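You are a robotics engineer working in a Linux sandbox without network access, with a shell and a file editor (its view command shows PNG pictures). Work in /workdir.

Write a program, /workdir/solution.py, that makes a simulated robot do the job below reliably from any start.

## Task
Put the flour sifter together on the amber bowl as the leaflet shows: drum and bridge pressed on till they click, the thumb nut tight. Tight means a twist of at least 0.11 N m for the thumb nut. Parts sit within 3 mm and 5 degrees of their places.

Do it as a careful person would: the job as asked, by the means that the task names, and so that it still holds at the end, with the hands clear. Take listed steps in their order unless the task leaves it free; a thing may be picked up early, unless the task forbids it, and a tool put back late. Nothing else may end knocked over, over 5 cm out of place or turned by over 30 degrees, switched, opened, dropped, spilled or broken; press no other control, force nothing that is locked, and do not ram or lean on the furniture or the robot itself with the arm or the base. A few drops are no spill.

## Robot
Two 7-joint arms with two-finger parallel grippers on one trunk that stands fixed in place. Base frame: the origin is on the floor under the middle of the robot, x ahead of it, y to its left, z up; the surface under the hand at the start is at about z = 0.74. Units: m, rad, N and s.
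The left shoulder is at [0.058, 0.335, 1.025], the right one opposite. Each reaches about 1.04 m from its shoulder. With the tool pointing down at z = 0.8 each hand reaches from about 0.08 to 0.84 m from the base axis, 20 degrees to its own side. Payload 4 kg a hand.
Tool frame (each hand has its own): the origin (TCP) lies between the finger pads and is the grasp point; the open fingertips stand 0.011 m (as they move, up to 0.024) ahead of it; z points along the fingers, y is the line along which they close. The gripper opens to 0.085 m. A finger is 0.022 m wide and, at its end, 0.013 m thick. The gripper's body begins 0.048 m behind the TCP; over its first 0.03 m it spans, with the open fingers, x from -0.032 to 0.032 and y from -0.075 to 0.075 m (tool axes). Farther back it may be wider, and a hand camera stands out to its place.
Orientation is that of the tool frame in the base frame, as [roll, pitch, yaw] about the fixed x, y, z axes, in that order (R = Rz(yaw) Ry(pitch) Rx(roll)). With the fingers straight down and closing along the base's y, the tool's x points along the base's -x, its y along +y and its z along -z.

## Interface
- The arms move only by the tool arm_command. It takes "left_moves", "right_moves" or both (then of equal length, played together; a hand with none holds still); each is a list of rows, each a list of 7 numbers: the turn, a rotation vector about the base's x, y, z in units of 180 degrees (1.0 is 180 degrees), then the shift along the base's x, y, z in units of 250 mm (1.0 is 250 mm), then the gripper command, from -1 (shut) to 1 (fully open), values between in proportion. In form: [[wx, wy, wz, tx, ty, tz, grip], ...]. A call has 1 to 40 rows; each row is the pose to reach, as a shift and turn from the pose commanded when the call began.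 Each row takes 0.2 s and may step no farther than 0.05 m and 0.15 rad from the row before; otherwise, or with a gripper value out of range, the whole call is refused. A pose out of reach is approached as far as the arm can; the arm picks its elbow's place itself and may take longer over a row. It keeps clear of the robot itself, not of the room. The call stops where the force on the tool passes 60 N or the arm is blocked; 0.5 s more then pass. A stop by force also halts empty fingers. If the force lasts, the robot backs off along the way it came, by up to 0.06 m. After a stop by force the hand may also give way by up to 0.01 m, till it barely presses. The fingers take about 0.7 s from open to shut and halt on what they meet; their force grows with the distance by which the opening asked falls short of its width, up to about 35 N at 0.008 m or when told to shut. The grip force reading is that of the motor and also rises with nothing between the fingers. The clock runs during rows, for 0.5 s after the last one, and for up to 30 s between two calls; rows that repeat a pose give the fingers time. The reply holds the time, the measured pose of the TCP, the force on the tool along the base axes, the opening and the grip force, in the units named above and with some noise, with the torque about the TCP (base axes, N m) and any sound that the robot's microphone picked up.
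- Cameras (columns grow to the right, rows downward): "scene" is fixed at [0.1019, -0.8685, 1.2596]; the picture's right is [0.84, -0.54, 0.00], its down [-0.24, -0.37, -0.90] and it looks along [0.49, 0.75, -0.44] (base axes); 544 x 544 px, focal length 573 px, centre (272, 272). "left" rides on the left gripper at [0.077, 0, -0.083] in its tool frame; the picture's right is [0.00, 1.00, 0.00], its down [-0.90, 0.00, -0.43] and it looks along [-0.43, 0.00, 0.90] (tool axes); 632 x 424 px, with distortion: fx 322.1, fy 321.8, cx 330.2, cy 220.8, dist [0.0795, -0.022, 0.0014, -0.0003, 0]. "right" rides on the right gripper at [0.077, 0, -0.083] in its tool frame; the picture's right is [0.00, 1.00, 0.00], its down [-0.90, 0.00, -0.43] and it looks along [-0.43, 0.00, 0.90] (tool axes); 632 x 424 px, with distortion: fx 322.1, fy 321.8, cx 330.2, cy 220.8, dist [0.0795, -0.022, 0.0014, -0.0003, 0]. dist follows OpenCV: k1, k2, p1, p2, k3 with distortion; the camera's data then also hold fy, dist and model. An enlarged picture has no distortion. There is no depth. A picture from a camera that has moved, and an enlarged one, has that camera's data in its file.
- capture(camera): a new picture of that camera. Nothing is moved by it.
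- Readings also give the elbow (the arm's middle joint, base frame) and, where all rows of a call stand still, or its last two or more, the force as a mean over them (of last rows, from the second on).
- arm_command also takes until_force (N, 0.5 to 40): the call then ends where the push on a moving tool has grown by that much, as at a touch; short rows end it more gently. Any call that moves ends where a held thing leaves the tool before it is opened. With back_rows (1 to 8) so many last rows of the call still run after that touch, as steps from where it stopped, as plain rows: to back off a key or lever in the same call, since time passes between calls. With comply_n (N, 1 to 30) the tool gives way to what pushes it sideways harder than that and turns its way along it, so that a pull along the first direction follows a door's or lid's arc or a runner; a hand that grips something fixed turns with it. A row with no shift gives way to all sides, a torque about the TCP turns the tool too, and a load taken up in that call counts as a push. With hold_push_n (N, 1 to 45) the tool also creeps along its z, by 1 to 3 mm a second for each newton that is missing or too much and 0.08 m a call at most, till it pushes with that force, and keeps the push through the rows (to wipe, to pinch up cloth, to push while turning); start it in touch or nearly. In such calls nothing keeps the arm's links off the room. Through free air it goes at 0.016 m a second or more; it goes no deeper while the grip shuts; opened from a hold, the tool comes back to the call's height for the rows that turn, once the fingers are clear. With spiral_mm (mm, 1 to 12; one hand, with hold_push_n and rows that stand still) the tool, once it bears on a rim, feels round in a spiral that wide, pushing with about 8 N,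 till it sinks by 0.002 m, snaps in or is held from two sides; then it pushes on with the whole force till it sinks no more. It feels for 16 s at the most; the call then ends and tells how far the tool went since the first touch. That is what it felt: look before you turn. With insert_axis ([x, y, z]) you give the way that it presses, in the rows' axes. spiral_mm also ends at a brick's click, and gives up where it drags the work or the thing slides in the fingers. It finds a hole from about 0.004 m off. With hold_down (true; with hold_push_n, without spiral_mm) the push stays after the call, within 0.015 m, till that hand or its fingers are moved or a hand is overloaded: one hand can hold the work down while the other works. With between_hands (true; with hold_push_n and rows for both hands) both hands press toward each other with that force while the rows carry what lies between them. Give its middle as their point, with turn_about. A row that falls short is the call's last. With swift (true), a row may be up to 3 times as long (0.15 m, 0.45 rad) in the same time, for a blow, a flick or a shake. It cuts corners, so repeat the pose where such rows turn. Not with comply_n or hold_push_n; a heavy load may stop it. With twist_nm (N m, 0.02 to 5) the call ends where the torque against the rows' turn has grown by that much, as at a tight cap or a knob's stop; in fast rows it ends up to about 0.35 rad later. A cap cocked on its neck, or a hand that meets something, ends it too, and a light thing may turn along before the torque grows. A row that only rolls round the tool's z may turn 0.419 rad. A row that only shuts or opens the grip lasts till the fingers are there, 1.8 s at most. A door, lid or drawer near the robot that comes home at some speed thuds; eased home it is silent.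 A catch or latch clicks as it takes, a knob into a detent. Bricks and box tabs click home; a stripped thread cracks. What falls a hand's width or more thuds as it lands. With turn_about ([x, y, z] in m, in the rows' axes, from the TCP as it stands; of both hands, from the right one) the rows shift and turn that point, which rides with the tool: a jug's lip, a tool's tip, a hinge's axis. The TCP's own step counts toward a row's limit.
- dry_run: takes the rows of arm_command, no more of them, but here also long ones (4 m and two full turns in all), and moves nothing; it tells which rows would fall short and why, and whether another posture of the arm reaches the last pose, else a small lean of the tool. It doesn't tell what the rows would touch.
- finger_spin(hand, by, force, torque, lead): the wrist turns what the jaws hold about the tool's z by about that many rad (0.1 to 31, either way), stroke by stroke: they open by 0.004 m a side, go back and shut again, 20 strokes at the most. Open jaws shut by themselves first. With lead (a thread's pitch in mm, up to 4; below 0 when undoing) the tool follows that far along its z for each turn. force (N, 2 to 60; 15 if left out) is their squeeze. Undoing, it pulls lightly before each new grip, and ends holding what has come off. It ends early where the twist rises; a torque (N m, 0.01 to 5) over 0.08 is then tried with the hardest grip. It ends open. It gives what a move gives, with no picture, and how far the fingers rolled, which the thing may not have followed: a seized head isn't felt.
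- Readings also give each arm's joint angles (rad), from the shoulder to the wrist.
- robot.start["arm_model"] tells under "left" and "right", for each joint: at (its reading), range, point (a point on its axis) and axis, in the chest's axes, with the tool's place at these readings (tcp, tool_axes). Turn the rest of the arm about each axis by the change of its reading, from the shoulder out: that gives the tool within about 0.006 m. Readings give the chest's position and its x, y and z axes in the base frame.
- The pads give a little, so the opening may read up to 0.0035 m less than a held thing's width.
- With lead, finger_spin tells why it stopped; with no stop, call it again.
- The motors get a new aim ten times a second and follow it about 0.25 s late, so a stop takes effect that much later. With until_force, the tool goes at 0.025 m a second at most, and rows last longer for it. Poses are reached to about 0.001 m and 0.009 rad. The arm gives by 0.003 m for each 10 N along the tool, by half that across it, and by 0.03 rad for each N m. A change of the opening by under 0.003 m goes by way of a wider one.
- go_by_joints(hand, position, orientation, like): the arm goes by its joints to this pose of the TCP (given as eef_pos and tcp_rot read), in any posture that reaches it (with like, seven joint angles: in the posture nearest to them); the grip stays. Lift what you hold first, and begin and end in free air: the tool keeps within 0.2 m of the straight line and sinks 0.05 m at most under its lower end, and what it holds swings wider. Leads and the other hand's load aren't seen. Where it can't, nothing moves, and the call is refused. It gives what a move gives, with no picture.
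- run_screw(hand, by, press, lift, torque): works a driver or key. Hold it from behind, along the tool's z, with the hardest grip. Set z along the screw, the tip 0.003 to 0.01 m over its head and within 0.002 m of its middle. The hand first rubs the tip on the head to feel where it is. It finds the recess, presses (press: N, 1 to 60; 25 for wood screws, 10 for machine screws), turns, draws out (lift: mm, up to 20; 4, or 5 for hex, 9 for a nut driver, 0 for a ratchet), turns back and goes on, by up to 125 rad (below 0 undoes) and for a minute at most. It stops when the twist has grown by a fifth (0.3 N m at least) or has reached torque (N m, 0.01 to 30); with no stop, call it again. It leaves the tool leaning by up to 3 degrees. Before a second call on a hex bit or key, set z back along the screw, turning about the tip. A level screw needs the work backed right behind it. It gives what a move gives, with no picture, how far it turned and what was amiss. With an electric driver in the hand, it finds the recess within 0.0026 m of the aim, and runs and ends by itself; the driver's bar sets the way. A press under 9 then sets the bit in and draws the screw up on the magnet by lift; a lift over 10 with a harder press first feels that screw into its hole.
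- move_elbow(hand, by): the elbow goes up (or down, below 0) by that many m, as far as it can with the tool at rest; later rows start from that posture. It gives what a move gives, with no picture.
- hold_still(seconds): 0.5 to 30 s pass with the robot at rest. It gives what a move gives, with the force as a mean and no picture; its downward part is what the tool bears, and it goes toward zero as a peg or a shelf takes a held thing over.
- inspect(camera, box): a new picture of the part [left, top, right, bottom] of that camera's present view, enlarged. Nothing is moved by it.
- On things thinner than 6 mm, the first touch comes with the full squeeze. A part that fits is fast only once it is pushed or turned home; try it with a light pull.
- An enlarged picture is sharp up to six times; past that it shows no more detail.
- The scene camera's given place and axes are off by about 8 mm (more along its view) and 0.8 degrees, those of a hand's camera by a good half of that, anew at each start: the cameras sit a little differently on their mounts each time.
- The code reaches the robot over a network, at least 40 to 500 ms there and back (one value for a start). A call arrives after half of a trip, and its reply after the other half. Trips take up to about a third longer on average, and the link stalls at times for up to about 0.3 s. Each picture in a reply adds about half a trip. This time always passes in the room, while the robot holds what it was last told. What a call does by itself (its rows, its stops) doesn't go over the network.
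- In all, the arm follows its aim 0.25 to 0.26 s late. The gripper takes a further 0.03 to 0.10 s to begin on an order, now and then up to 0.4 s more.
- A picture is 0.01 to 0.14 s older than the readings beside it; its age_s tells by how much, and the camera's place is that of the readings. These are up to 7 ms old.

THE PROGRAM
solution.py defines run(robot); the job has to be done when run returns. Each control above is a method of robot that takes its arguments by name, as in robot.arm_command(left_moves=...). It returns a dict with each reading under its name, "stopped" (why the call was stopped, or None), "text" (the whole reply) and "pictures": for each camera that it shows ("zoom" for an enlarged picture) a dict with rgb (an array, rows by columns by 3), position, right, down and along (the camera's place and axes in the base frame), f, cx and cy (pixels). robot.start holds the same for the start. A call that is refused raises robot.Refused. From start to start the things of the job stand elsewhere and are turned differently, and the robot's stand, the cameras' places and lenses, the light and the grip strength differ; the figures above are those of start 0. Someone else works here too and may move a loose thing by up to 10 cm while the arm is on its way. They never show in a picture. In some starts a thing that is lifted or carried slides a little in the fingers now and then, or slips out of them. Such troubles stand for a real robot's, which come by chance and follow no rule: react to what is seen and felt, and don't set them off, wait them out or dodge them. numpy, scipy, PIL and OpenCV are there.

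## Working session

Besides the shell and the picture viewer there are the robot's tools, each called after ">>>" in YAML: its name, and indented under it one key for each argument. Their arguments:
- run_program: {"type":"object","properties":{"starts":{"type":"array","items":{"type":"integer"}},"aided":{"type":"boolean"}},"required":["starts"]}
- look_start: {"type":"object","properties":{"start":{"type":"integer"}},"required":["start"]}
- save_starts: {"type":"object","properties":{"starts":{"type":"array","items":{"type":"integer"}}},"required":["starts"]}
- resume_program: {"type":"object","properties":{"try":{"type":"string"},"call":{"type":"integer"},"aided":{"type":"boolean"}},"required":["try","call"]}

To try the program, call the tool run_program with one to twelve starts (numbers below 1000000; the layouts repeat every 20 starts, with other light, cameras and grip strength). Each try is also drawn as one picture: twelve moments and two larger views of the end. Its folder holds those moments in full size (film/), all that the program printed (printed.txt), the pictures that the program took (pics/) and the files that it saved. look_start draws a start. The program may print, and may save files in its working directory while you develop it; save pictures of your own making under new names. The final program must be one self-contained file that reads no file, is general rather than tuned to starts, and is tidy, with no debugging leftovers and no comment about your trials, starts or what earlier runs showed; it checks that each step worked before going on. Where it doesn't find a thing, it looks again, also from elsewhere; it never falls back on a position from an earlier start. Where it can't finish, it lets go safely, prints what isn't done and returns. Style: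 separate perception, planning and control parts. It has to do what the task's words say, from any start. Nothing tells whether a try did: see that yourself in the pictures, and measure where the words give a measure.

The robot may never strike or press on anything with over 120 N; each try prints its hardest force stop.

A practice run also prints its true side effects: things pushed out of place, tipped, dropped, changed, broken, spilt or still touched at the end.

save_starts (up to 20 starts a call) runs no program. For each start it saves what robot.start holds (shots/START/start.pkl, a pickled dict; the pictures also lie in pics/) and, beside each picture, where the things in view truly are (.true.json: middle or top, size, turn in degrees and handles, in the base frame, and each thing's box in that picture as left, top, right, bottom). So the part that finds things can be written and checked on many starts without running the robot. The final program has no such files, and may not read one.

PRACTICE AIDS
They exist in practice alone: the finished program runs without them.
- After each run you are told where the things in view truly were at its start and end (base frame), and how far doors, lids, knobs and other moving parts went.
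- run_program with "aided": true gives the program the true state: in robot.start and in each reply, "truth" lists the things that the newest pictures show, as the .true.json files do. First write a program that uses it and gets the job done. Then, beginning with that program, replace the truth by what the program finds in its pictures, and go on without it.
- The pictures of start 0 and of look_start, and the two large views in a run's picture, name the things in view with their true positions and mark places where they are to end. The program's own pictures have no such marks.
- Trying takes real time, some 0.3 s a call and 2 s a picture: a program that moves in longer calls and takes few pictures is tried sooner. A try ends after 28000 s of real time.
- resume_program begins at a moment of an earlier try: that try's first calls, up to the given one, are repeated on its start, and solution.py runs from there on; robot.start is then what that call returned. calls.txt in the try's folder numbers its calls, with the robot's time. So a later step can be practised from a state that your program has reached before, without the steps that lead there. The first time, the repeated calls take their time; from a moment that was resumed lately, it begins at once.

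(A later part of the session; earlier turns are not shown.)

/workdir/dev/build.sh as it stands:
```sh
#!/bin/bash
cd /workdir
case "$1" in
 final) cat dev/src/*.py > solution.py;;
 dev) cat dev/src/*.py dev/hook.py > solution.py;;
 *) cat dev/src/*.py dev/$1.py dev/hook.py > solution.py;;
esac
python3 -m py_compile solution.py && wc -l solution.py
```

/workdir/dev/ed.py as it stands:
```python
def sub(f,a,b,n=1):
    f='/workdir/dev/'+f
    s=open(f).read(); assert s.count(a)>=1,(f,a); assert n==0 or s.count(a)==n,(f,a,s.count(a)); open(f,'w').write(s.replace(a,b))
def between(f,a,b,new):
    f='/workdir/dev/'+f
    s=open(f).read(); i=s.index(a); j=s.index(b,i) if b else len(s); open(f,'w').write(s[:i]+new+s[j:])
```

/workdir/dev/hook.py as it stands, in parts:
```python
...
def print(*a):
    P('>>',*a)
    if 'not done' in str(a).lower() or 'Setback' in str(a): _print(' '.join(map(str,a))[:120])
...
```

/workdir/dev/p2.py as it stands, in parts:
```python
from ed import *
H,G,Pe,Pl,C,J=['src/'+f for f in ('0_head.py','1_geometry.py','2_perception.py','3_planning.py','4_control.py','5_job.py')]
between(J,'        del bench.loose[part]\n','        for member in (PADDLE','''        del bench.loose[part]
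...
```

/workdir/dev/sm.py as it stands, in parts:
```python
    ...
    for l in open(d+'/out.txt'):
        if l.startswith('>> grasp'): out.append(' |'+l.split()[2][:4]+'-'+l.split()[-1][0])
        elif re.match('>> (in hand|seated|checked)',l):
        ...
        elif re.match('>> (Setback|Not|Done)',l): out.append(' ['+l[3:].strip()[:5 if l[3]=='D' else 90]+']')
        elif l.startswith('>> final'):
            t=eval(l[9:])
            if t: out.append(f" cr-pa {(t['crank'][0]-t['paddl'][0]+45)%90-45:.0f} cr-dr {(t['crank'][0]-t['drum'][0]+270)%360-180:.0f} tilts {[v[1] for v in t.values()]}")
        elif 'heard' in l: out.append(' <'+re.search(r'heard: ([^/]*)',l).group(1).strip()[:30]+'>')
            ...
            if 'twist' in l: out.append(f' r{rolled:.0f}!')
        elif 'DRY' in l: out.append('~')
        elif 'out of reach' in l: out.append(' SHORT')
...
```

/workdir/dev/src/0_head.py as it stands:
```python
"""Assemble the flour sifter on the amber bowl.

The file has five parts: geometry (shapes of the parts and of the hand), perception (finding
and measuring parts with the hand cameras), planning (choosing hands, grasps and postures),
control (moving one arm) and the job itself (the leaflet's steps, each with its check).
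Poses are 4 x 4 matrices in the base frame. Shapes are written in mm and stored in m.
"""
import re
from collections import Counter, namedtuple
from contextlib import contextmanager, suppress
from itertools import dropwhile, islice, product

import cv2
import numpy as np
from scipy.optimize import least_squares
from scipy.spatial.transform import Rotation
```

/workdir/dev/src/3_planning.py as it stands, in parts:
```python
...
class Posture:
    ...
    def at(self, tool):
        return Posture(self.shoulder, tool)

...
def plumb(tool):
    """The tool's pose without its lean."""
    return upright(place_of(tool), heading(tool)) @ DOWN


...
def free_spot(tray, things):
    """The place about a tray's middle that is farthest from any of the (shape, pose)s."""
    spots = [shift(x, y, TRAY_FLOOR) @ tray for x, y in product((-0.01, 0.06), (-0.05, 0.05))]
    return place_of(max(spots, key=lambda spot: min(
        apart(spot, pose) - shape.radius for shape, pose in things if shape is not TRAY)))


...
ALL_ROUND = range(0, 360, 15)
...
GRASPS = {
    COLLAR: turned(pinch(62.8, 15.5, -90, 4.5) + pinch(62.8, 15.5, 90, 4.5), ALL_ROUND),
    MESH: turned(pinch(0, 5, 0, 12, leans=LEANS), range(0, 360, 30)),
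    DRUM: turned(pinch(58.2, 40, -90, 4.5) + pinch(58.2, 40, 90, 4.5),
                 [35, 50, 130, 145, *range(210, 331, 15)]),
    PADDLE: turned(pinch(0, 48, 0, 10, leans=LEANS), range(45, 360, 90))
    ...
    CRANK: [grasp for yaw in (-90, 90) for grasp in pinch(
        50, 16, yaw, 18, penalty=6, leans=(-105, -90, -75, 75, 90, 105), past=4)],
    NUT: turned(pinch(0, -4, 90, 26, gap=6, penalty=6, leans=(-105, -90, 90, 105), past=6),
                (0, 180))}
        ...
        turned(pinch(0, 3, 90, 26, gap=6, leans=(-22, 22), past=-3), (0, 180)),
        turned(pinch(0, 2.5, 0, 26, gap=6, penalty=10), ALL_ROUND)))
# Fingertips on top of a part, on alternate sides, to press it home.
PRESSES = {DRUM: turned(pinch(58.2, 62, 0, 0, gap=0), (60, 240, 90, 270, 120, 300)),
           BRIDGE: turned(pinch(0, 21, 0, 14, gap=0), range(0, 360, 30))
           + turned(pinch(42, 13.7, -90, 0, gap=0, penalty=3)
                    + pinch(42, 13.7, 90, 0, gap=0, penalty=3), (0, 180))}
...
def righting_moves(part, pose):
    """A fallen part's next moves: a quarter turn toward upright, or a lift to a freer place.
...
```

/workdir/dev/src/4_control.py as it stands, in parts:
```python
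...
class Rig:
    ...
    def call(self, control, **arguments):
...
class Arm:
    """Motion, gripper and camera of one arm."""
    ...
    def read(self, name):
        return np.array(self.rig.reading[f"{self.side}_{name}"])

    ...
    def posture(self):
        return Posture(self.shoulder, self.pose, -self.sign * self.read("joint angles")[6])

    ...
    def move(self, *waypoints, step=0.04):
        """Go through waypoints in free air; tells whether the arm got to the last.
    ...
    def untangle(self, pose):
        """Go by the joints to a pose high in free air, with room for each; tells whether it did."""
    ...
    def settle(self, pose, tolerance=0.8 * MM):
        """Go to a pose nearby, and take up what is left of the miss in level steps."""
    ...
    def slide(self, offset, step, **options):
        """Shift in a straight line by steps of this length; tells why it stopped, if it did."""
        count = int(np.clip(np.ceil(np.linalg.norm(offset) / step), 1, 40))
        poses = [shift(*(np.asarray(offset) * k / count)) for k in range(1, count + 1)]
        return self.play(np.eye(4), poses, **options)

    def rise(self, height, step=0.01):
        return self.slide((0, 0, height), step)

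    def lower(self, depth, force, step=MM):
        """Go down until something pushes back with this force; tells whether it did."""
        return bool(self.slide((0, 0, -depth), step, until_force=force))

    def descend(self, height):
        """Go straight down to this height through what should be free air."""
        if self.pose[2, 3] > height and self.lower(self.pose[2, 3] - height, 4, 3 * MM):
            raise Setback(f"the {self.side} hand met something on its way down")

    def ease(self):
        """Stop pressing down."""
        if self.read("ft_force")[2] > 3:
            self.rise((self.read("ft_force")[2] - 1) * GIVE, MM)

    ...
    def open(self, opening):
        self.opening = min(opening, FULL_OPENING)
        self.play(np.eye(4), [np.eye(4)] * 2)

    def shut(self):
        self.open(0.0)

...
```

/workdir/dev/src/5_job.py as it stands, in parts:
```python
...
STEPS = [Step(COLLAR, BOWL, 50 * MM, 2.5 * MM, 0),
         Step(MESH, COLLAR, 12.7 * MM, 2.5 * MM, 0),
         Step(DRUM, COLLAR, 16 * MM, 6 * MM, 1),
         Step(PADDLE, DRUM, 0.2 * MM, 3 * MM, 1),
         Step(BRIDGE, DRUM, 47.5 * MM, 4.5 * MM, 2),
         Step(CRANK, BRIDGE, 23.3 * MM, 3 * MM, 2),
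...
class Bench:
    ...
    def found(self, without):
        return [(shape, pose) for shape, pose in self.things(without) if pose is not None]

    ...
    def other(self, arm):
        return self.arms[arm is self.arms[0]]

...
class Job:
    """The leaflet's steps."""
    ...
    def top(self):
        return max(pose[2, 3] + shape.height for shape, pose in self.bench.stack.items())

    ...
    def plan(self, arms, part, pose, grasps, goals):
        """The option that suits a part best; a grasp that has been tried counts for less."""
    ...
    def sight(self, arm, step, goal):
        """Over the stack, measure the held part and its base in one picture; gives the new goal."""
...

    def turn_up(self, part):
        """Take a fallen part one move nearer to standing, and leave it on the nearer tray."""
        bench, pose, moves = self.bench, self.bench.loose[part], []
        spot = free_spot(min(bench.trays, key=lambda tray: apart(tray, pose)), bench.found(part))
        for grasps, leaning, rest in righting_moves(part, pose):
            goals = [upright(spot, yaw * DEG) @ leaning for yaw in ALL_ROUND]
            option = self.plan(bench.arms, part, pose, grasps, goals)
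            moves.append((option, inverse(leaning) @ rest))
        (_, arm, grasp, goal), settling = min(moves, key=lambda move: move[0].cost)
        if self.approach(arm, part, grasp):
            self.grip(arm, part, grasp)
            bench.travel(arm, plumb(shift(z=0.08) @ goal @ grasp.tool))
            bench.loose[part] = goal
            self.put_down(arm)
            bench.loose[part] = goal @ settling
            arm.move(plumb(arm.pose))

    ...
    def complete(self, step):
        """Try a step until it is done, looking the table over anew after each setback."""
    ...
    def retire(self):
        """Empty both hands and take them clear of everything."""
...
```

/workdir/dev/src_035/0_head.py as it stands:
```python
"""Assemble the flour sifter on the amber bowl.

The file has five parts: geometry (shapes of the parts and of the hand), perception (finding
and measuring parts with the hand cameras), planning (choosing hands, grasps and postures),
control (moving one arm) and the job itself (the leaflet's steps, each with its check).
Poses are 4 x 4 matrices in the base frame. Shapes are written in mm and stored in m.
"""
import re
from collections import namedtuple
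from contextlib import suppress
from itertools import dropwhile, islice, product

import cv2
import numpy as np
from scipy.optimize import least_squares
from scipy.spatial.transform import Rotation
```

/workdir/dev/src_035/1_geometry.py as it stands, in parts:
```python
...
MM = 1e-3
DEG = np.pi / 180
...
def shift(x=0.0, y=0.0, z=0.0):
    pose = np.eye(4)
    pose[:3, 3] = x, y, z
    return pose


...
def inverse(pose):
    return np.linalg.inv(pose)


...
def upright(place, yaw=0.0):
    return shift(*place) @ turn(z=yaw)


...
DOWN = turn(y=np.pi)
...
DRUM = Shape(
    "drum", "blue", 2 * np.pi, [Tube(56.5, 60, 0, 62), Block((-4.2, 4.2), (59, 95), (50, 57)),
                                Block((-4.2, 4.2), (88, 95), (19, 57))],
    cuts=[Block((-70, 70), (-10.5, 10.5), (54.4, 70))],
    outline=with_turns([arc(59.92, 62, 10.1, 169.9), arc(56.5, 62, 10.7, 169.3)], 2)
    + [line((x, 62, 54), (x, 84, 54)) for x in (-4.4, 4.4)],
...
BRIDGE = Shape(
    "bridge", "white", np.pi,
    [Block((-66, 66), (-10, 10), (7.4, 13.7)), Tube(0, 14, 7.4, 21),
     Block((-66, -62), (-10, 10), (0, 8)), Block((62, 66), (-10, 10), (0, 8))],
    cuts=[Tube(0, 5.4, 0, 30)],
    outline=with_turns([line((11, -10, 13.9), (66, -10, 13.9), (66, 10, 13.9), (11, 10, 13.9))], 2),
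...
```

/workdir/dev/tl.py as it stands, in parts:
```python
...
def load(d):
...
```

```bash
cd /workdir; sed -i "s/out.append(' |'+l.split()\[2\]\[:4\]+'-'+l.split()\[-1\]\[0\])/out.append(' |'+l.split()[2][:4]+'-'+l.split()[-1][0]+(l.split()[-2] if float(l.split()[-2])>9 else ''))/; s/elif 'DRY' in l: out.append('~')/elif 'DRY' in l: out.append('~')\n        elif ' move_e ' in l: out.append('^')/; s/elif l.startswith('>> final'):/elif l.startswith('>> final') and 'crank' in l:/; s/ tilts {\[v\[1\] for v in t.values()\]}/ tilt {max(v[1] for v in t.values())}/" dev/sm.py; python3 dev/sm.py '036*' | sed 's/\[Setback-info[^]]*\][^]]*\]/@/g'; grep -h -B1 " move_e " runs/036_start51[12]/out.txt | cut -c1-250 | head -24
```

```text
511 |coll-l |mesh-l |drum-r* |padd-r |brid-l* |cran-r s262.4/-99.9/179.9 @ |cran-r33.8 s177.8/-103.1/110.2 @ |thum-r^^ s354.7/-97.2/179.9 @ |thum-r14.7 |thum-r21.9 [Setback in lay the thumb nut is not where it was] [the crank is not to be seen.]~ |cran-l28.4 |cran-r26.6 s262.3/-98.6/110.1 |cran-r24.2 |cran-r23.9 s264.5/-98.2/98.2 |cran-r20.3 |cran-r25.3^ s262.3/-106.2/24.5 |cran-r |thum-r23.2 |thum-r21.8 s363.1/-120.6/119.0 |thum-r22.7 |thum-r22.3^ [the thumb nut is not where it was.] |thum-r23.1 |thum-r23.9^ s360.9/-129.2/106.7 |thum-r |thum-r r38! cr-pa 5 cr-dr -6 tilt 3 cr-pa 0 cr-dr 2 tilt 4
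512 |coll-l [the collar is not where it was.] |coll-r |mesh-l |drum-r* |padd-r |brid-l* |cran-l16.7 SHORT SHORT [Setback in lay the left arm finds no way] s205.1/-113.6/104.5 |thum-r16.3 s394.8/-96.8/78.2 @ |thum-r14.0 s239.7/-96.4/96.2 @ [the crank is not to be seen.] |cran-r~ |thum-r36.0 |thum-r22.1 s421.7/-119.7/143.1~ |thum-r44.6 |thum-r22.2~ s421.9/-119.9/142.9~ |thum-r44.0 |thum-r24.0 SHORT s424.3/-120.0/142.9 |thum-r24.6 |thum-r24.6^ s422.7/-128.2/91.3 |thum-r |thum-r^ r39! cr-pa 6 cr-dr -4 tilt 3 cr-pa 0 cr-dr 1 tilt 4
513~^ |coll-l |mesh-l |drum-r* |padd-r |brid-l* |cran-r^ s273.0/-99.7/168.0 @ |cran-r15.3 s290.3/-99.1/135.8 @ |thum-r10.0 s363.9/-98.2/179.4 @ |thum-r50.2 s385.9/-93.0/140.1 @ [the crank is not to be seen.] |cran-r16.3 |cran-r22.0^ s362.5/-106.0/164.7 |cran-r |thum-l57.9 |thum-r34.1 s371.7/-119.9/159.5 |thum-r19.2 |thum-r21.5^ s370.3/-128.6/106.2 |thum-r |thum-r r38! cr-pa 5 cr-dr -5 tilt 3 cr-pa 2 cr-dr 1 tilt 3
514 |coll-l i0.3/5.2/1.5 |mesh-l |drum-r s1.5/6.6/0.3*^ |padd-r |brid-l* |cran-r^ s227.7/-99.8/156.8 @ |cran-r58.0 s216.3/-99.7/102.9 @ |thum-r^ s302.5/-96.8/78.9 @ |thum-r14.8 |thum-r21.4 s309.4/-105.7/165.2 @ [the crank is not to be seen.] |cran-l58.3 |cran-r49.9 s229.1/-99.7/94.8 |cran-r15.4 |cran-r22.6 s231.9/-105.7/20.3 |cran-r |thum-r |thum-r |thum-r15.6^ s320.5/-117.4/127.2 |thum-r22.7 |thum-r21.7 s325.4/-119.5/120.2 |thum-r22.6 |thum-r22.3^ s325.4/-120.3/119.6 |thum-r23.3 |thum-r23.6^ s323.5/-126.2/91.5 |thum-r s1.8/4.7/0.3 |thum-l r38! cr-pa 5 cr-dr -6 tilt 3 cr-pa 1 cr-dr 0 tilt 3
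515~ SHORT |coll-l |mesh-l |drum-r*^ |padd-r i0.8/2.3/0.1 |brid-l i1.4/-1.5/4.9* |cran-r s422.3/-97.0/179.7 @ |cran-r21.4 s446.6/-98.7/179.2 @ |thum-l s319.2/-97.7/83.1 @ |thum-r16.7 s438.9/-97.7/139.9 @ [the crank is not to be seen.] |cran-r20.8 |cran-r21.4^ s321.7/-106.5/165.4 |cran-r i2.3/4.4/6.3 |thum-r19.2 |thum-r21.7 SHORT SHORT |thum-r16.0 |thum-r22.2 s419.1/-128.9/106.2 |thum-r |thum-l r38! cr-pa 5 cr-dr -5 tilt 2 cr-pa 0 cr-dr 0 tilt 3
516 |coll-l s1.5/5.1/0.5 |mesh-l |drum-r* |padd-r [the paddle is not where it was.] |padd-r |brid-l* |cran-r^^ s382.9/-100.2/78.1 @ |cran-r18.9 s326.2/-99.1/101.8 @ |thum-r9.7^ s373.5/-97.8/79.0 @ |thum-r29.5 |thum-r36.2 s379.5/-85.2/164.6 @ [the crank is not to be seen.] |cran-r14.2 |cran-r22.1 SHORT SHORT s280.9/-105.2/25.5 |cran-r |thum-r23.4 |thum-r22.3 s382.4/-119.7/129.5 |thum-r23.3 |thum-r22.5^ s380.3/-119.9/129.9 |thum-r22.7 |thum-r23.7^ s380.8/-129.0/105.9 |thum-r16.0 |thum-l r38! cr-pa 5 cr-dr -6 tilt 3 cr-pa 2 cr-dr 1 tilt 3
  c278 t456 arm_co r 29  p[ 615.6 -527.6  836.4] f[-0.2, 0.3, 0.0] w35.9 q[-0.9  1.3 -0.9  0.8  0.2  1.5  2. ] e1.14 
  c279 t458 move_e r  {'hand': 'right', 'by': 0.04} p[ 615.6 -527.8  837.2] f[0.1, 0.4, 1.2] w35.9 q[-0.9  1.3 -0.9  0.8  0.2  1.5  2. ] e1.14 
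--
  c294 t481 arm_co r 10  p[ 600.4 -467.4  797.7] f[0.2, 0.7, 0.2] w25.9 q[-0.9  1.5 -0.9  0.8  0.1  1.5  2. ] e1.08 
  c295 t482 move_e r  {'hand': 'right', 'by': 0.04} p[ 600.6 -466.9  798.2] f[-0.2, 0.2, -0.3] w25.9 q[-0.8  1.4 -0.6  0.8 -0.2  1.5  2.1] e1.12 
--
  c424 t714 arm_co r 22  p[ 482.3 -364.9  806.2] f[0.7, 0.6, -0.3] w17.8 q[-1.1  1.5 -1.3  1.4  0.5  1.4  1.7] e1.04 
  c425 t716 move_e r  {'hand': 'right', 'by': 0.17} p[ 482.3 -365.4  806.9] f[-0.1, 0.1, 0.5] w17.8 q[-0.8  1.1 -0.5  1.4 -0.3  1.3  2.4] e1.21 
--
  c479 t809 arm_co r 3  p[ 540.2 -546.1  838.2] f[0.3, 0.1, 0.2] w38.5 q[-1.   1.3 -1.   0.8  0.2  1.7  2. ] e1.13 
  c480 t810 move_e r  {'hand': 'right', 'by': 0.04} p[ 539.9 -546.   838. ] f[0.0, 0.7, 0.4] w38.5 q[-0.9  1.2 -0.5  0.8 -0.1  1.7  2.2] e1.17 
--
  c532 t880 arm_co r 10  p[ 533.3 -433.1  792.1] f[0.1, -0.1, -0.7] w25.7 q[ 0.8  1.4  1.2  1.5 -0.3  1.1 -1.7] e1.08 
  c533 t882 move_e r  {'hand': 'right', 'by': 0.12} p[ 533.5 -432.8  792.3] f[-0.1, -0.5, 0.4] w25.7 q[ 0.6  1.1  0.6  1.4  0.4  1.1 -2.2] e1.20 
--
  c498 t894 arm_co r 10  p[ 520.3 -403.1  794.4] f[0.0, 0.3, -0.1] w25.2 q[-1.1  1.3 -0.9  1.4  0.1  1.2  2. ] e1.13 
  c499 t896 move_e r  {'hand': 'right', 'by': 0.07} p[ 520.7 -403.1  794.8] f[-0.8, -0.2, 0.0] w25.2 q[-0.9  1.2 -0.5  1.4 -0.4  1.2  2.3] e1.20 
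--
  c540 t970 arm_co l 26  p[362.3 106.2 910.6] f[-0.1, 0.9, -0.5] w40.7 q[-1.   1.5 -1.1  2.3 -0.6  0.4 -0.7] e1.08 
  c541 t973 move_e l  {'hand': 'left', 'by': 0.17} p[362.3 106.1 910.4] f[0.0, -0.3, -0.3] w40.7 q[-0.6  1.  -0.5  2.3 -1.2  1.  -0. ] e1.24 
```

```bash
cd /workdir; grep -B22 -m1 "Setback in lay" runs/036_start512/out.txt | grep -v fit# | cut -c1-330; echo; grep -B9 "nut is not where" runs/036_start511/out.txt | cut -c1-220
```

```text
>> checked bridge [ 0.    0.    0.47 -0.1   0.02  0.  ]
   TRUE bridge [0.365, 0.0, 0.865] -180.0 0 [0.854, 0.876]
  option left 13.1 [ 50.   9.  40. -17.  17.  89.]
  option right 18.6 [ 50.   9.  40. -17.  17.  89.]
>> grasp crank 16.7 left
  c261 t450 arm_co l 6  p[ 430.6 -131.1  967.4] f[0.6, 0.0, 0.2] w46.1 q[ 0.8  0.8 -0.8  1.3  1.1  1.5 -1.9] e1.32 
  c262 t451 arm_co l 2  p[ 430.7 -131.   967.1] f[-0.1, -0.3, 0.6] w36.0 q[ 0.8  0.8 -0.8  1.3  1.1  1.5 -1.9] e1.32 
  c264 t453 arm_co l 4  p[508.6 -84.1 964.7] f[-0.7, 0.2, -0.4] w36.0 q[ 0.5  0.8 -0.9  1.2  1.   1.4 -1.7] e1.31 
  c265 t462 arm_co l 40 {'until_force': 4} p[507.8 -81.4 823.9] f[-0.1, 0.6, -0.2] w36.0 q[ 0.5  1.  -0.8  1.4  1.2  1.2 -1.9] e1.26 
  c267 t463 arm_co l 2  p[507.2 -84.2 825.6] f[0.9, 0.4, -0.5] w36.0 q[ 0.5  1.  -0.8  1.4  1.2  1.1 -1.9] e1.26 
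  c268 t464 arm_co l 1  p[507.8 -83.1 824.4] f[-0.4, 0.5, -0.1] w36.0 q[ 0.5  1.  -0.8  1.4  1.2  1.1 -1.9] e1.26 
  c269 t468 arm_co l 15 {'until_force': 4} p[506.1 -82.7 779.2] f[0.5, 0.5, -0.5] w36.0 q[ 0.5  1.  -0.7  1.4  1.2  1.1 -2. ] e1.24 
  c270 t470 arm_co l 2  p[506.2 -82.7 779.6] f[0.6, 0.8, 0.7] w18.1 q[ 0.5  1.  -0.7  1.4  1.2  1.1 -2. ] e1.24 
  c271 t471 arm_co l 4  p[507.  -83.6 794.1] f[-0.9, 0.0, -0.4] w18.1 q[ 0.5  1.  -0.8  1.4  1.2  1.1 -1.9] e1.25 
>> in hand [ 0.38 -0.63 -0.36 -0.25  0.08 -0.13]
  c273 t476 arm_co l 25  p[ 496.3 -197.1  976.2] f[-0.4, 0.5, -0.1] w18.1 q[ 0.9  1.2 -0.8  0.1  0.8  1.9 -1.8] e1.18 | left hand out of reach, approached as far as the arm can: row 17 (row 17: joint 4 at its end (1 is at the shoulder); short by 0.016 m and 0.087 rad)
  c274 t476 arm_co l 2  p[ 495.7 -195.5  983.6] f[-0.5, -0.2, 0.2] w18.1 q[ 0.9  1.2 -0.7  0.   0.8  1.9 -1.7] e1.18 | left hand out of reach, approached as far as the arm can: row 1 (row 1: joint 4 at its end (1 is at the shoulder); short by 0.018 m and 0.0 rad)
>> Setback in lay the left arm finds no way

  option left 264.2 [  0.  17.  17. -58.  58.  76.]
  option right 11.7 [  0.  17.  17. -58.  58.  76.]
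>> grasp thumb nut 14.7 right
  option left 768.5 [  0.  18.   7. -69. -69. -69.]
  option right 18.8 [  0.  18.   7. -69.  69.  69.]
>> grasp thumb nut 21.9 right
  c305 t497 arm_co r 9  p[ 591.  -538.4  842.2] f[-0.6, 0.3, 0.3] w38.6 q[-0.9  1.2 -0.6  0.9 -0.1  1.5  2.2] e1.18 
  c306 t498 arm_co r 2  p[ 591.  -538.3  842.1] f[-0.3, 0.6, -0.5] w40.4 q[-0.9  1.2 -0.6  0.9 -0.1  1.5  2.2] e1.18 
    fit#234 thumb nut v[68] at[ 589.6 -456.6  756.4] yaw-178.9 tilt88.0 d[-10.4  -1.6  -0.6   2.   -0.1   1.1] sup0.31 col0.93
>> Setback in lay the thumb nut is not where it was
--
>> grasp thumb nut 22.7 right
  option left 415.5 [  0.  17.   1. -80.  80.  62.]
  option right 18.9 [  0.  18.   7. -69.  69.  69.]
>> grasp thumb nut 22.3 right
  c478 t808 arm_co r 28  p[ 539.6 -538.2  837.4] f[0.7, -0.3, 0.7] w38.5 q[-1.1  1.2 -0.9  1.2  0.2  1.3  1.8] e1.17 
  c479 t809 arm_co r 3  p[ 540.2 -546.1  838.2] f[0.3, 0.1, 0.2] w38.5 q[-1.   1.3 -1.   0.8  0.2  1.7  2. ] e1.13 
  c480 t810 move_e r  {'hand': 'right', 'by': 0.04} p[ 539.9 -546.   838. ] f[0.0, 0.7, 0.4] w38.5 q[-0.9  1.2 -0.5  0.8 -0.1  1.7  2.2] e1.17 
  c481 t811 arm_co r 2  p[ 540.  -546.2  838.2] f[0.9, 0.0, 0.3] w38.5 q[-0.9  1.2 -0.5  0.8 -0.1  1.7  2.2] e1.17 
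    fit#323 thumb nut v[103] at[ 525.8 -440.9  757.9] yaw2.5 tilt85.4 d[-4.2  4.1  0.9 -5.  -0.1  0.2] sup0.13 col0.24
>> Setback: the thumb nut is not where it was.
```

```bash
cd /workdir/dev; cat > p3.py <<'E'
from ed import *
H,G,Pe,Pl,C,J=['src/'+f for f in ('0_head.py','1_geometry.py','2_perception.py','3_planning.py','4_control.py','5_job.py')]
between(J,'    def turn_up','        (_, arm, grasp, goal), settling','''    def turn_up(self, part):
        """Take a fallen part one move nearer to standing, and leave it on a tray."""
        bench, pose, moves = self.bench, self.bench.loose[part], []
        for (arm, tray), (grasps, leaning, rest) in product(zip(bench.arms, bench.trays),
                                                            righting_moves(part, pose)):
            spot = free_spot(tray, bench.found(part))
            goals = [upright(spot, yaw * DEG) @ leaning for yaw in ALL_ROUND]
            if arm.sign * pose[1, 3] > -0.2:
                moves.append((self.plan([arm], part, pose, grasps, goals), inverse(leaning) @ rest))
''')
sub(Pl,'18, penalty=6, leans=(-105','18, penalty=14, leans=(-105')
sub(Pl,'gap=6, penalty=6, leans=(-105','gap=6, penalty=14, leans=(-105')
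sub(Pl,'gap=6, penalty=10), ALL_ROUND','gap=6, penalty=18), ALL_ROUND')
E
python3 p3.py; cat > e15.py <<'E'

_lower0 = Arm.lower
def _ins(self, arm, step, goal):
    if step.part not in PRESSES: return _ins0(self, arm, step, goal)
    goal = self.sight(arm, step, goal); tool = goal @ inverse(arm.load.pose)
    arm.settle(shift(z=self.top() + 4 * MM - goal[2, 3]) @ tool, 0.5 * MM)
    arm.lower(arm.pose[2, 3] - tool[2, 3] - (5 if step.part is DRUM else 4) * MM, 2, 0.5 * MM)
    return goal
_ins0 = Job.insert
Job.insert = _ins
Job.press = lambda *a: None
def run(robot):
    job = Job(robot)
    if robot.start['left_eef_pos'][2] * 1e4 % 2 < 1: PRESSES[BRIDGE] = PRESSES[BRIDGE][12:]; print('Setback-info arms only')
    for step in STEPS[:5]:
        if not job.complete(step): print('Not done'); break
    job.retire()
E
cd ..; dev/build.sh e15;  awk 'length>100{print FILENAME":"FNR}' dev/src/*.py
```

```text
1874 solution.py
```

>>> run_program:
  starts: [520,521,523,526]
  aided: true

```text
start 520: the program ran to its end; ended at 1002 s after 542 calls; force stops 0; side effects: none; picture: runs/037_start520/film.png
truly, at the start (base frame, m): amber bowl middle [0.548, -0.069, 0.77], turned -65.0 degrees; sifter collar middle [0.407, 0.228, 0.757], turned -94.0 degrees; mesh disc middle [0.572, 0.183, 0.754], turned -91.0 degrees; sifter paddle middle [0.588, -0.373, 0.79], turned 3.0 degrees; sifter crank middle [0.617, -0.516, 0.762], turned 179.0 degrees; sifter drum middle [0.441, -0.406, 0.775], turned -170.0 degrees; sifter bridge middle [0.542, 0.385, 0.755], turned 43.0 degrees; thumb nut middle [0.474, -0.235, 0.747], turned 153.0 degrees; drum tray middle [0.51, -0.395, 0.746], turned -90.0 degrees; mesh tray middle [0.494, 0.224, 0.746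], turned -91.0 degrees; sifter leaflet middle [0.792, -0.09, 0.873], turned -90.0 degrees
truly, at the end (base frame, m): amber bowl middle [0.552, -0.067, 0.77], turned -65.0 degrees; sifter collar middle [0.553, -0.067, 0.803], turned -94.0 degrees; mesh disc middle [0.554, -0.066, 0.813], turned -91.0 degrees; sifter paddle middle [0.554, -0.066, 0.853], turned -1.0 degrees; sifter crank middle [0.617, -0.516, 0.762], turned 179.0 degrees; sifter drum middle [0.554, -0.086, 0.837], turned 180.0 degrees; sifter bridge middle [0.554, -0.067, 0.865], turned 0.0 degrees; thumb nut middle [0.474, -0.235, 0.747], turned 153.0 degrees; drum tray middle [0.51, -0.395, 0.746], turned -90.0 degrees; mesh tray middle [0.494, 0.224, 0.746], turned -91.0 degrees
Setback: the bridge does not click.
Setback: the bridge does not click.
Setback: the bridge does not click.
Setback: the bridge does not click.
Setback: the bridge does not click.
Setback: the bridge does not click.
Not done

start 521: the program ran to its end; ended at 401 s after 249 calls; force stops 0; side effects: none; picture: runs/037_start521/film.png
truly, at the start (base frame, m): amber bowl middle [0.511, 0.041, 0.77], turned 173.0 degrees; sifter collar middle [0.355, 0.295, 0.757], turned -179.0 degrees; mesh disc middle [0.54, 0.247, 0.754], turned 30.0 degrees; sifter paddle middle [0.545, -0.245, 0.79], turned -45.0 degrees; sifter crank middle [0.352, -0.079, 0.758], turned -21.0 degrees; sifter drum middle [0.382, -0.269, 0.775], turned -180.0 degrees; sifter bridge middle [0.575, 0.373, 0.756], turned -178.0 degrees; thumb nut middle [0.449, -0.4, 0.751], turned -89.0 degrees; mesh tray middle [0.46, 0.315, 0.746], turned -90.0 degrees; drum tray middle [0.46, -0.295, 0.746], turned -90.0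 degrees; sifter leaflet middle [0.742, 0.01, 0.873], turned -90.0 degrees
truly, at the end (base frame, m): amber bowl middle [0.511, 0.041, 0.77], turned 173.0 degrees; sifter collar middle [0.511, 0.041, 0.803], turned -179.0 degrees; mesh disc middle [0.511, 0.041, 0.813], turned 30.0 degrees; sifter paddle middle [0.512, 0.041, 0.853], turned 0.0 degrees; sifter crank middle [0.352, -0.079, 0.758], turned -21.0 degrees; sifter drum middle [0.511, 0.06, 0.837], turned 0.0 degrees; sifter bridge middle [0.511, 0.041, 0.865], turned 180.0 degrees; thumb nut middle [0.449, -0.4, 0.751], turned -89.0 degrees; mesh tray middle [0.46, 0.315, 0.746], turned -90.0 degrees; drum tray middle [0.46, -0.295, 0.746], turned -90.0 degrees

start 523: the program ran to its end; ended at 565 s after 298 calls; force stops 0; side effects: none; picture: runs/037_start523/film.png
truly, at the start (base frame, m): amber bowl middle [0.611, -0.11, 0.77], turned 34.0 degrees; sifter collar middle [0.472, 0.174, 0.757], turned -90.0 degrees; mesh disc middle [0.619, 0.207, 0.754], turned -176.0 degrees; sifter paddle middle [0.628, -0.392, 0.79], turned -173.0 degrees; sifter crank middle [0.628, -0.477, 0.762], turned 3.0 degrees; sifter drum middle [0.417, -0.34, 0.775], turned 76.0 degrees; sifter bridge middle [0.474, 0.32, 0.756], turned 44.0 degrees; thumb nut middle [0.453, -0.485, 0.751], turned 59.0 degrees; mesh tray middle [0.549, 0.215, 0.746], turned -90.0 degrees; drum tray middle [0.544, -0.4, 0.746], turned -87.0 degrees
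truly, at the end (base frame, m): amber bowl middle [0.611, -0.11, 0.77], turned 34.0 degrees; sifter collar middle [0.611, -0.109, 0.803], turned -89.0 degrees; mesh disc middle [0.61, -0.11, 0.813], turned -176.0 degrees; sifter paddle middle [0.61, -0.109, 0.853], turned -179.0 degrees; sifter crank middle [0.628, -0.477, 0.762], turned 3.0 degrees; sifter drum middle [0.611, -0.128, 0.837], turned -179.0 degrees; sifter bridge middle [0.611, -0.109, 0.865], turned -179.0 degrees; thumb nut middle [0.453, -0.485, 0.751], turned 59.0 degrees; drum tray middle [0.544, -0.4, 0.746], turned -87.0 degrees
Setback: the drum is not where it was.

start 526: the program ran to its end; ended at 452 s after 259 calls; force stops 0; side effects: none; picture: runs/037_start526/film.png
truly, at the start (base frame, m): amber bowl middle [0.643, 0.015, 0.77], turned -55.0 degrees; sifter collar middle [0.469, 0.224, 0.757], turned -91.0 degrees; mesh disc middle [0.648, 0.245, 0.754], turned 76.0 degrees; sifter paddle middle [0.657, -0.284, 0.79], turned 102.0 degrees; sifter crank middle [0.665, -0.461, 0.762], turned 145.0 degrees; sifter drum middle [0.462, -0.301, 0.775], turned -47.0 degrees; sifter bridge middle [0.612, 0.383, 0.757], turned 143.0 degrees; thumb nut middle [0.639, -0.521, 0.747], turned -15.0 degrees; drum tray middle [0.549, -0.362, 0.746], turned -92.0 degrees; mesh tray middle [0.547, 0.262, 0.746], turned -91.0 degrees; sifter leaflet middle [0.849, -0.029, 0.873], turned -90.0 degrees
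truly, at the end (base frame, m): amber bowl middle [0.643, 0.015, 0.77], turned -55.0 degrees; sifter collar middle [0.644, 0.015, 0.803], turned -90.0 degrees; mesh disc middle [0.645, 0.015, 0.813], turned 75.0 degrees; sifter paddle middle [0.645, 0.015, 0.853], turned 90.0 degrees; sifter crank middle [0.665, -0.461, 0.762], turned 145.0 degrees; sifter drum middle [0.644, -0.004, 0.837], turned -180.0 degrees; sifter bridge middle [0.644, 0.015, 0.865], turned -180.0 degrees; thumb nut middle [0.639, -0.521, 0.747], turned -15.0 degrees; drum tray middle [0.549, -0.362, 0.746], turned -92.0 degrees; mesh tray middle [0.547, 0.262, 0.746], turned -91.0 degrees
Setback-info arms only
```

```bash
cd /workdir; python3 dev/sm.py '037*' | cut -c1-400; for s in 521 523 526; do grep -h "'until_force': 34\|heard\|TRUE \(bri\|drum\)" runs/037_start$s/out.txt | cut -c1-150; echo; done; grep -h "'until_force': \(34\|2}\)\|heard\|TRUE \(bri\|drum\)\|seated" runs/037_start520/out.txt | head -20| cut -c1-150
```

```text
520 |coll-l |mesh-l |drum-r i3.8/1.2/4.8 s0.7/5.0/0.3 |drum-r* |padd-r i0.4/4.8/0.5 |brid-l s0.6/3.6/0.3 |brid-r11.9 <snap, pop> |brid-r12.0 |brid-r12.0 [the bridge does not click.] |brid-r11.9 |brid-r12.0 |brid-r12.0 [the bridge does not click.] |brid-r12.0 |brid-r12.0 |brid-r12.0 [the bridge does not click.] |brid-r12.0 |brid-r12.0 |brid-r12.0 [the bridge does not click.] |brid-r12.0 |brid-r12.0
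521 |coll-l |mesh-l |drum-r s0.6/5.6/0.1^ |drum-l* |padd-r |brid-l s1.0/4.3/0.2 |brid-l11.8*
523 |coll-l |mesh-l |drum-r [the drum is not where it was.] |drum-r s0.8/4.4/0.2 |drum-r* |padd-r |brid-l i2.0/1.4/3.9 s1.5/3.2/0.4 |brid-r12.1*
526 [Setback-info arms only] |coll-l |mesh-l i0.3/3.8/0.9 |drum-r i0.5/5.5/0.9 s1.0/3.8/0.1 |drum-r* |padd-r |brid-l s1.2/3.8/0.4 |brid-l35.6*
   TRUE drum [0.511, 0.06, 0.838] -1.0 0 [0.807, 0.869]
  c172 t273 arm_co l 30 {'until_force': 34} p[482.6  91.3 891.8] f[-4.7, 2.8, 24.8] w0.1 q[ 0.4  0.6 -0.1  1.6  0.1  0.9  0.5] e1.38 | heard: snap
   TRUE drum [0.511, 0.06, 0.837] 0.0 0 [0.806, 0.868]
   TRUE bridge [0.511, 0.041, 0.867] 180.0 0 [0.856, 0.878]
  c239 t388 arm_co l 30 {'until_force': 34} p[511.4  40.8 900.4] f[-6.9, 3.2, 28.5] w14.5 q[ 0.9  0.7  0.5  1.4 -0.4  1.1 -0.3] e1.35 | heard: snap
   TRUE bridge [0.511, 0.041, 0.865] 180.0 0 [0.854, 0.876]

   TRUE drum [0.611, -0.129, 0.838] -180.0 0 [0.807, 0.869]
  c214 t393 arm_co r 30 {'until_force': 34} p[ 642.8 -160.8  891.6] f[-3.6, -3.1, 20.7] w0.2 q[ 0.2  0.8 -0.2  1.1  0.2  1.2  1.7] e1.31 | heard: snap
   TRUE drum [0.612, -0.129, 0.837] -180.0 0 [0.806, 0.868]
   TRUE bridge [0.611, -0.109, 0.867] -179.0 0 [0.856, 0.878]
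  c288 t549 arm_co r 30 {'until_force': 34} p[ 611.1 -108.6  900.5] f[-6.5, -1.8, 25.5] w14.1 q[ 0.4  0.8  0.1  1.1 -0.   1.2 -0.3] e1.32 | heard: sna
   TRUE bridge [0.611, -0.109, 0.865] -179.0 0 [0.854, 0.876]

   TRUE drum [0.643, -0.005, 0.838] -180.0 0 [0.807, 0.869]
  c180 t313 arm_co r 30 {'until_force': 34} p[615.6 -36.  891.7] f[-3.1, -2.8, 19.8] w0.1 q[ 0.6  0.9  0.3  1.  -0.2  1.3  0.7] e1.29 | heard: snap
   TRUE drum [0.644, -0.004, 0.837] -180.0 0 [0.806, 0.868]
   TRUE bridge [0.644, 0.015, 0.867] -180.0 0 [0.856, 0.878]
  c249 t438 arm_co l 30 {'until_force': 34} p[602.4  14.3 892.1] f[-5.8, 4.0, 20.3] w0.0 q[ 0.5  0.9 -0.1  1.   0.1  1.3  1. ] e1.29 | heard: snap
   TRUE bridge [0.644, 0.015, 0.865] -180.0 0 [0.854, 0.876]

>> seated [ 0.36 -0.46  0.31  0.13  0.22  0.  ]
>> seated [-0.17 -0.53 -0.17 -0.06  0.02 -0.11]
  c142 t273 arm_co r 28 {'until_force': 2} p[563.4 -13.2 876.2] f[0.0, -1.1, -1.1] w4.6 q[ 0.7  0.9  0.3  1.1 -0.3  1.3 -0.6] e1.29 
>> seated [ 0.03  0.73  4.96  0.02  0.03 -0.26]
   TRUE drum [0.548, -0.087, 0.838] 179.0 0 [0.807, 0.869]
  c156 t298 arm_co r 30 {'until_force': 34} p[ 519.3 -118.7  891.7] f[-8.0, -5.7, 26.7] w0.0 q[ 0.5  0.6  0.1  1.5 -0.1  1.   0.7] e1.37 | heard: snap
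   TRUE drum [0.549, -0.087, 0.837] 180.0 0 [0.806, 0.868]
>> seated [ 0.18  0.5   1.01  0.12 -0.07 -0.4 ]
  c207 t397 arm_co l 40 {'until_force': 2} p[549.8 -68.3 895. ] f[0.0, -0.1, 0.7] w28.0 q[ 0.9  0.9  0.5  1.  -0.4  1.3 -0.5] e1.28 
>> seated [ 0.58  0.08  3.62 -0.02 -0.29 -0.08]
   TRUE bridge [0.548, -0.068, 0.867] 0.0 0 [0.856, 0.878]
  c222 t428 arm_co r 30 {'until_force': 34} p[549.  -68.6 900. ] f[-6.0, -3.0, 27.0] w14.1 q[ 0.7  0.7  0.4  1.3 -0.3  1.1 -0.3] e1.34 | heard: snap, 
  c230 t445 arm_co r 30 {'until_force': 34} p[549.1 -67.1 899.8] f[-7.6, -2.4, 26.9] w14.6 q[ 0.8  0.7  0.5  1.3 -0.3  1.2 -0.8] e1.34 
  c238 t462 arm_co r 30 {'until_force': 34} p[549.2 -68.2 900. ] f[-5.3, -3.2, 27.1] w14.1 q[ 0.8  0.7  0.6  1.3 -0.4  1.2 -1.2] e1.33 
   TRUE bridge [0.55, -0.068, 0.865] 0.0 0 [0.854, 0.876]
  c279 t526 arm_co r 30 {'until_force': 34} p[551.1 -68.2 900. ] f[-4.8, -3.2, 25.2] w14.0 q[ 0.7  0.7  0.4  1.3 -0.3  1.1 -0.3] e1.34 
  c286 t542 arm_co r 30 {'until_force': 34} p[550.4 -68.2 900. ] f[-6.1, -2.9, 25.9] w14.0 q[ 0.6  0.7  0.3  1.3 -0.2  1.1  0.2] e1.34 
  c293 t559 arm_co r 30 {'until_force': 34} p[551.2 -67.4 899.9] f[-5.5, -3.7, 24.9] w14.1 q[ 0.6  0.7  0.2  1.3 -0.1  1.1  0.6] e1.34 
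   TRUE bridge [0.551, -0.067, 0.865] 0.0 0 [0.854, 0.876]
  c340 t638 arm_co r 30 {'until_force': 34} p[551.7 -67.4 900. ] f[-6.5, -2.1, 27.2] w14.0 q[ 0.9  0.8  0.7  1.3 -0.5  1.2 -0.1] e1.32 
```

```bash
cd /workdir; grep -h -o "heard: [^/]*" runs/*/out.txt runs/*/printed.txt 2>/dev/null | sed 's/ *$//' | cut -c1-40 | sort | uniq -c; grep -l "pop" runs/*/out.txt runs/*/printed.txt; grep -B3 -A3 "snap, pop" runs/037_start520/out.txt | cut -c1-400; sed -n 1,12p runs/037_start520/calls.txt | cut -c1-200; grep -n "snap\|pop" runs/037_start520/calls.txt | cut -c1-300
```

```text
      3 heard: pop
    142 heard: snap
      1 heard: snap, pop
     30 heard: thud
      3 heard: thud, thud
      2 heard: thud, thud, thud
runs/014_start22/out.txt
runs/035_start512/out.txt
runs/037_start520/out.txt
  c219 t418 arm_co r 2  p[548.4 -68.6 938.3] f[0.5, 0.7, 0.0] w13.6 q[ 0.7  0.7  0.4  1.3 -0.2  1.2 -0.3] e1.35 
  c220 t419 arm_co r 2  p[547.8 -69.  928.2] f[-0.5, 0.7, 0.4] w13.6 q[ 0.7  0.7  0.4  1.3 -0.3  1.2 -0.3] e1.35 
  c221 t421 arm_co r 7 {'until_force': 4} p[548.5 -69.2 907.8] f[1.1, 0.7, 0.0] w13.6 q[ 0.7  0.7  0.4  1.3 -0.3  1.2 -0.3] e1.35 
  c222 t428 arm_co r 30 {'until_force': 34} p[549.  -68.6 900. ] f[-6.0, -3.0, 27.0] w14.1 q[ 0.7  0.7  0.4  1.3 -0.3  1.1 -0.3] e1.34 | heard: snap, pop
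  c223 t429 arm_co r 4  p[548.2 -69.1 923.6] f[-0.8, -0.5, 0.3] w13.6 q[ 0.7  0.7  0.4  1.3 -0.2  1.2 -0.3] e1.35 
  option left 9.1 [   0.    0.   45.    0.   -0. -150.]
  option right 9.1 [  0.  -0.  45.   0.   0. 150.]
1 4.9 s arm_command
2 6.1 s arm_command
3 6.5 s dry_run
4 12.1 s arm_command
5 13.5 s arm_command
6 13.8 s capture
7 14.3 s dry_run
8 16.2 s arm_command
9 16.4 s capture
10 17.0 s dry_run
11 19.5 s arm_command
12 19.7 s capture
```

```bash
cd /workdir; grep -B4 -A6 "pop" runs/014_start22/out.txt | cut -c1-260 | head -50; grep -A3 -B1 "c431 " runs/035_start512/out.txt | cut -c1-100 >/dev/null; grep -n "c22[0-9] \|c23[0-1] " runs/037_start520/out.txt | cut -c1-60; sed -n 220,226p runs/037_start520/calls.txt
```

```text
  c166 t354 arm_co l 10 {'hold_push_n': 16} p[429.8 -75.1 885.5] f[-3.9, 3.1, 16.1] w27.9 q[ 0.7  0.7 -0.1  1.4  0.1  1.1 -0.9] 
  c167 t357 arm_co l 10 {'hold_push_n': 22} p[431.3 -75.3 878.4] f[-3.5, 4.6, 18.7] w27.9 q[ 0.7  0.7 -0.1  1.4  0.1  1.  -0.9] 
  c168 t359 arm_co l 10 {'hold_push_n': 28} p[432.8 -76.6 849.6] f[1.3, 1.2, 11.9] w29.7 q[ 0.7  0.8 -0.1  1.4  0.1  1.  -0.9] 
  c169 t362 arm_co l 10 {'hold_push_n': 35} p[433.1 -76.9 849.2] f[-3.1, 6.2, 34.3] w30.3 q[ 0.7  0.8 -0.1  1.4  0.1  1.  -0.9] 
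  c170 t364 arm_co l 5 {'hold_push_n': 2} p[431.4 -75.3 850. ] f[0.9, -0.5, 2.8] w29.4 q[ 0.7  0.8 -0.1  1.4  0.1  1.  -0.9] | heard: pop
  c171 t369 arm_co l 2  p[431.3 -75.1 850.1] f[-0.4, -0.3, 4.0] w39.2 q[ 0.7  0.8 -0.1  1.4  0.1  1.  -0.9] | heard: pop
  c172 t371 arm_co l 5  p[430.4 -74.2 898.2] f[-0.9, 0.0, -1.1] w39.2 q[ 0.7  0.7 -0.1  1.4  0.1  1.1 -0.9] 
  c173 t373 arm_co l 7  p[421.8 -41.6 995.5] f[0.0, -0.4, -0.7] w39.2 q[ 0.5  0.4 -0.2  1.5 -0.1  1.  -0.7] 
  c175 t375 arm_co l 7  p[ 347.7 -109.5  969.1] f[0.8, 0.4, -2.2] w39.2 q[ 1.4  0.6  0.1  1.4  0.7  1.3 -1.6] 
    fit#72 bridge v[51, 52] at[424.9 -75.2 856.1] yaw4.7 tilt1.3 d[-4.5 -0.2  1.3  1.1 -0.7  4.4] sup0.23 col0.69 err[0.1 0.2 0.4 0.9 0.4 0.1]
>> checked bridge [-4.45 -0.22  1.34  1.12 -0.72  4.42]
>> grasp crank right 3.012615124247387 [50.  -0.  37.7  0.   0.  15. ]
352:  c220 t419 arm_co r 2  p[547.8 -69.  928.2] f[-0.5, 0.7
353:  c221 t421 arm_co r 7 {'until_force': 4} p[548.5 -69.2 
354:  c222 t428 arm_co r 30 {'until_force': 34} p[549.  -68.
355:  c223 t429 arm_co r 4  p[548.2 -69.1 923.6] f[-0.8, -0.
359:  c225 t432 arm_co r 9  p[548.  -69.3 938. ] f[-0.7, -1.
360:  c226 t434 arm_co r 2  p[548.1 -69.3 938.5] f[-0.4, -0.
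361:  c227 t435 arm_co r 3  p[549.2 -68.  927.8] f[0.2, 0.4,
362:  c228 t436 arm_co r 1  p[548.4 -68.2 928.2] f[0.6, 0.4,
363:  c229 t438 arm_co r 7 {'until_force': 4} p[548.1 -68.2 
364:  c230 t445 arm_co r 30 {'until_force': 34} p[549.1 -67.
365:  c231 t447 arm_co r 4  p[549.  -67.8 923.7] f[-0.5, 0.3
220 418.8 s arm_command
221 421.0 s arm_command
222 427.8 s arm_command
223 429.4 s arm_command
224 429.8 s dry_run
225 432.4 s arm_command
226 433.6 s arm_command
```

```bash
cd /workdir; cat > dev/e16.py <<'E'

def run(robot):
    job = Job(robot); b = job.bench; arm = b.arms[1]; arm.opening = arm.width
    def tell(tag):
        job.rig.call('capture', camera='scene')
        print('Setback-info', tag, [(n[:4], t['foot_top_z'][0], t['tilt']) for n, t in _truth.items() if n[:4] in ('coll', 'drum', 'brid')], job.rig.latches)
    tell('start')
    t = _truth['bridge']; pose = upright((*t['centre'][:2], t['foot_top_z'][0]), t['yaw'] * DEG)
    tool = min((pose @ g.tool for g in GRASPS[BRIDGE] if g.penalty == 0), key=lambda t: abs(arm.posture.at(t).roll))
    arm.move(shift(z=.06) @ tool); arm.open(.046); arm.descend(tool[2, 3]); arm.shut()
    for up in (3, 8, 14):
        arm.slide((0, 0, up * MM), MM, until_force=10); tell(f'up {up} f{arm.read("ft_force")[2]}')
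        arm.lower(up * MM + 3 * MM, 3); arm.lower(3 * MM, 20); arm.ease(); tell('down')
E
dev/build.sh e16
```

```text
1870 solution.py
```

>>> resume_program:
  try: "037_start520"
  call: 223
  aided: true

```text
start 520: the program ran to its end; ended at 457 s after 23 calls; force stops 0; side effects: sf bridge is still touched; picture: runs/038_start520/film.png
truly, at the start (base frame, m): amber bowl middle [0.548, -0.069, 0.77], turned -65.0 degrees; sifter collar middle [0.407, 0.228, 0.757], turned -94.0 degrees; mesh disc middle [0.572, 0.183, 0.754], turned -91.0 degrees; sifter paddle middle [0.588, -0.373, 0.79], turned 3.0 degrees; sifter crank middle [0.617, -0.516, 0.762], turned 179.0 degrees; sifter drum middle [0.441, -0.406, 0.775], turned -170.0 degrees; sifter bridge middle [0.542, 0.385, 0.755], turned 43.0 degrees; thumb nut middle [0.474, -0.235, 0.747], turned 153.0 degrees; drum tray middle [0.51, -0.395, 0.746], turned -90.0 degrees; mesh tray middle [0.494, 0.224, 0.746], turned -91.0 degrees; sifter leaflet middle [0.792, -0.09, 0.873], turned -90.0 degrees
truly, at the end (base frame, m): amber bowl middle [0.548, -0.069, 0.77], turned -65.0 degrees; sifter collar middle [0.549, -0.069, 0.803], turned -95.0 degrees; mesh disc middle [0.549, -0.068, 0.813], turned -91.0 degrees; sifter paddle middle [0.549, -0.069, 0.853], turned -1.0 degrees; sifter crank middle [0.617, -0.516, 0.762], turned 179.0 degrees; sifter drum middle [0.549, -0.088, 0.837], turned 180.0 degrees; sifter bridge middle [0.549, -0.069, 0.865], turned 0.0 degrees; thumb nut middle [0.474, -0.235, 0.747], turned 153.0 degrees; sifter leaflet middle [0.792, -0.09, 0.873], turned -90.0 degrees; mesh tray middle [0.494, 0.224, 0.746], turned -91.0 degrees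; drum tray middle [0.51, -0.395, 0.746], turned -90.0 degrees
Setback-info start [('coll', 0.79, 0), ('drum', 0.806, 0), ('brid', 0.854, 0), ('drum', 0.74, 0)] 0
Setback-info up 3 f-1.5 [('coll', 0.791, 0), ('drum', 0.808, 0), ('brid', 0.856, 0), ('drum', 0.74, 0)] 0
Setback-info down [('coll', 0.79, 0), ('drum', 0.806, 0), ('brid', 0.854, 0), ('drum', 0.74, 0)] 0
Setback-info up 8 f-1.9 [('coll', 0.79, 0), ('drum', 0.806, 0), ('brid', 0.854, 0), ('drum', 0.74, 0)] 0
Setback-info down [('coll', 0.79, 0), ('drum', 0.806, 0), ('brid', 0.854, 0), ('drum', 0.74, 0)] 0
Setback-info up 14 f-1.8 [('coll', 0.801, 0), ('drum', 0.817, 0), ('brid', 0.865, 0), ('drum', 0.74, 0)] 0
Setback-info down [('coll', 0.79, 0), ('drum', 0.806, 0), ('brid', 0.854, 0), ('drum', 0.74, 0)] 0
```

```bash
cd /workdir; cat > dev/e16.py <<'E'

def run(robot):
    job = Job(robot); b = job.bench; arm = b.arms[1]; arm.opening = arm.width + .002
    print('Setback-info', re.findall('heard:.*', robot.start['text']))
    def tell(tag):
        job.rig.call('capture', camera='scene')
        print('Setback-info', tag, [(n[:4], t['foot_top_z'][0], t['tilt']) for n, t in _truth.items() if n in ('bowl', 'collar', 'drum', 'bridge')])
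    if arm.pose[2, 3] < .8: arm.open(.04); arm.rise(.05); arm.move(plumb(arm.pose)); arm.rise(.15); b.other(arm).rise(.01); arm.untangle(upright((.45, -.2, 1.0), np.pi) @ DOWN)
    else: arm.rise(.04)
    tell('start')
    t = _truth['bridge']; pose = upright((*t['centre'][:2], t['foot_top_z'][0]), t['yaw'] * DEG)
    tool = min((pose @ g.tool for g in GRASPS[BRIDGE] if g.penalty == 0), key=lambda t: abs(arm.posture.at(t).roll))
    arm.move(shift(z=.08) @ tool); arm.open(.046); arm.settle(shift(z=.04) @ tool); arm.descend(tool[2, 3]); arm.shut()
    for up in (8, 8):
        arm.slide((0, 0, up * MM), MM); job.rig.call('hold_still', seconds=3); tell(f'up {up} f{arm.read("ft_force")[2]}')
        arm.lower(up * MM + 3 * MM, 3); arm.lower(3 * MM, 20); arm.ease(); tell('down')
    print('Setback-info', job.rig.latches)
E
dev/build.sh e16
```

```text
1874 solution.py
```

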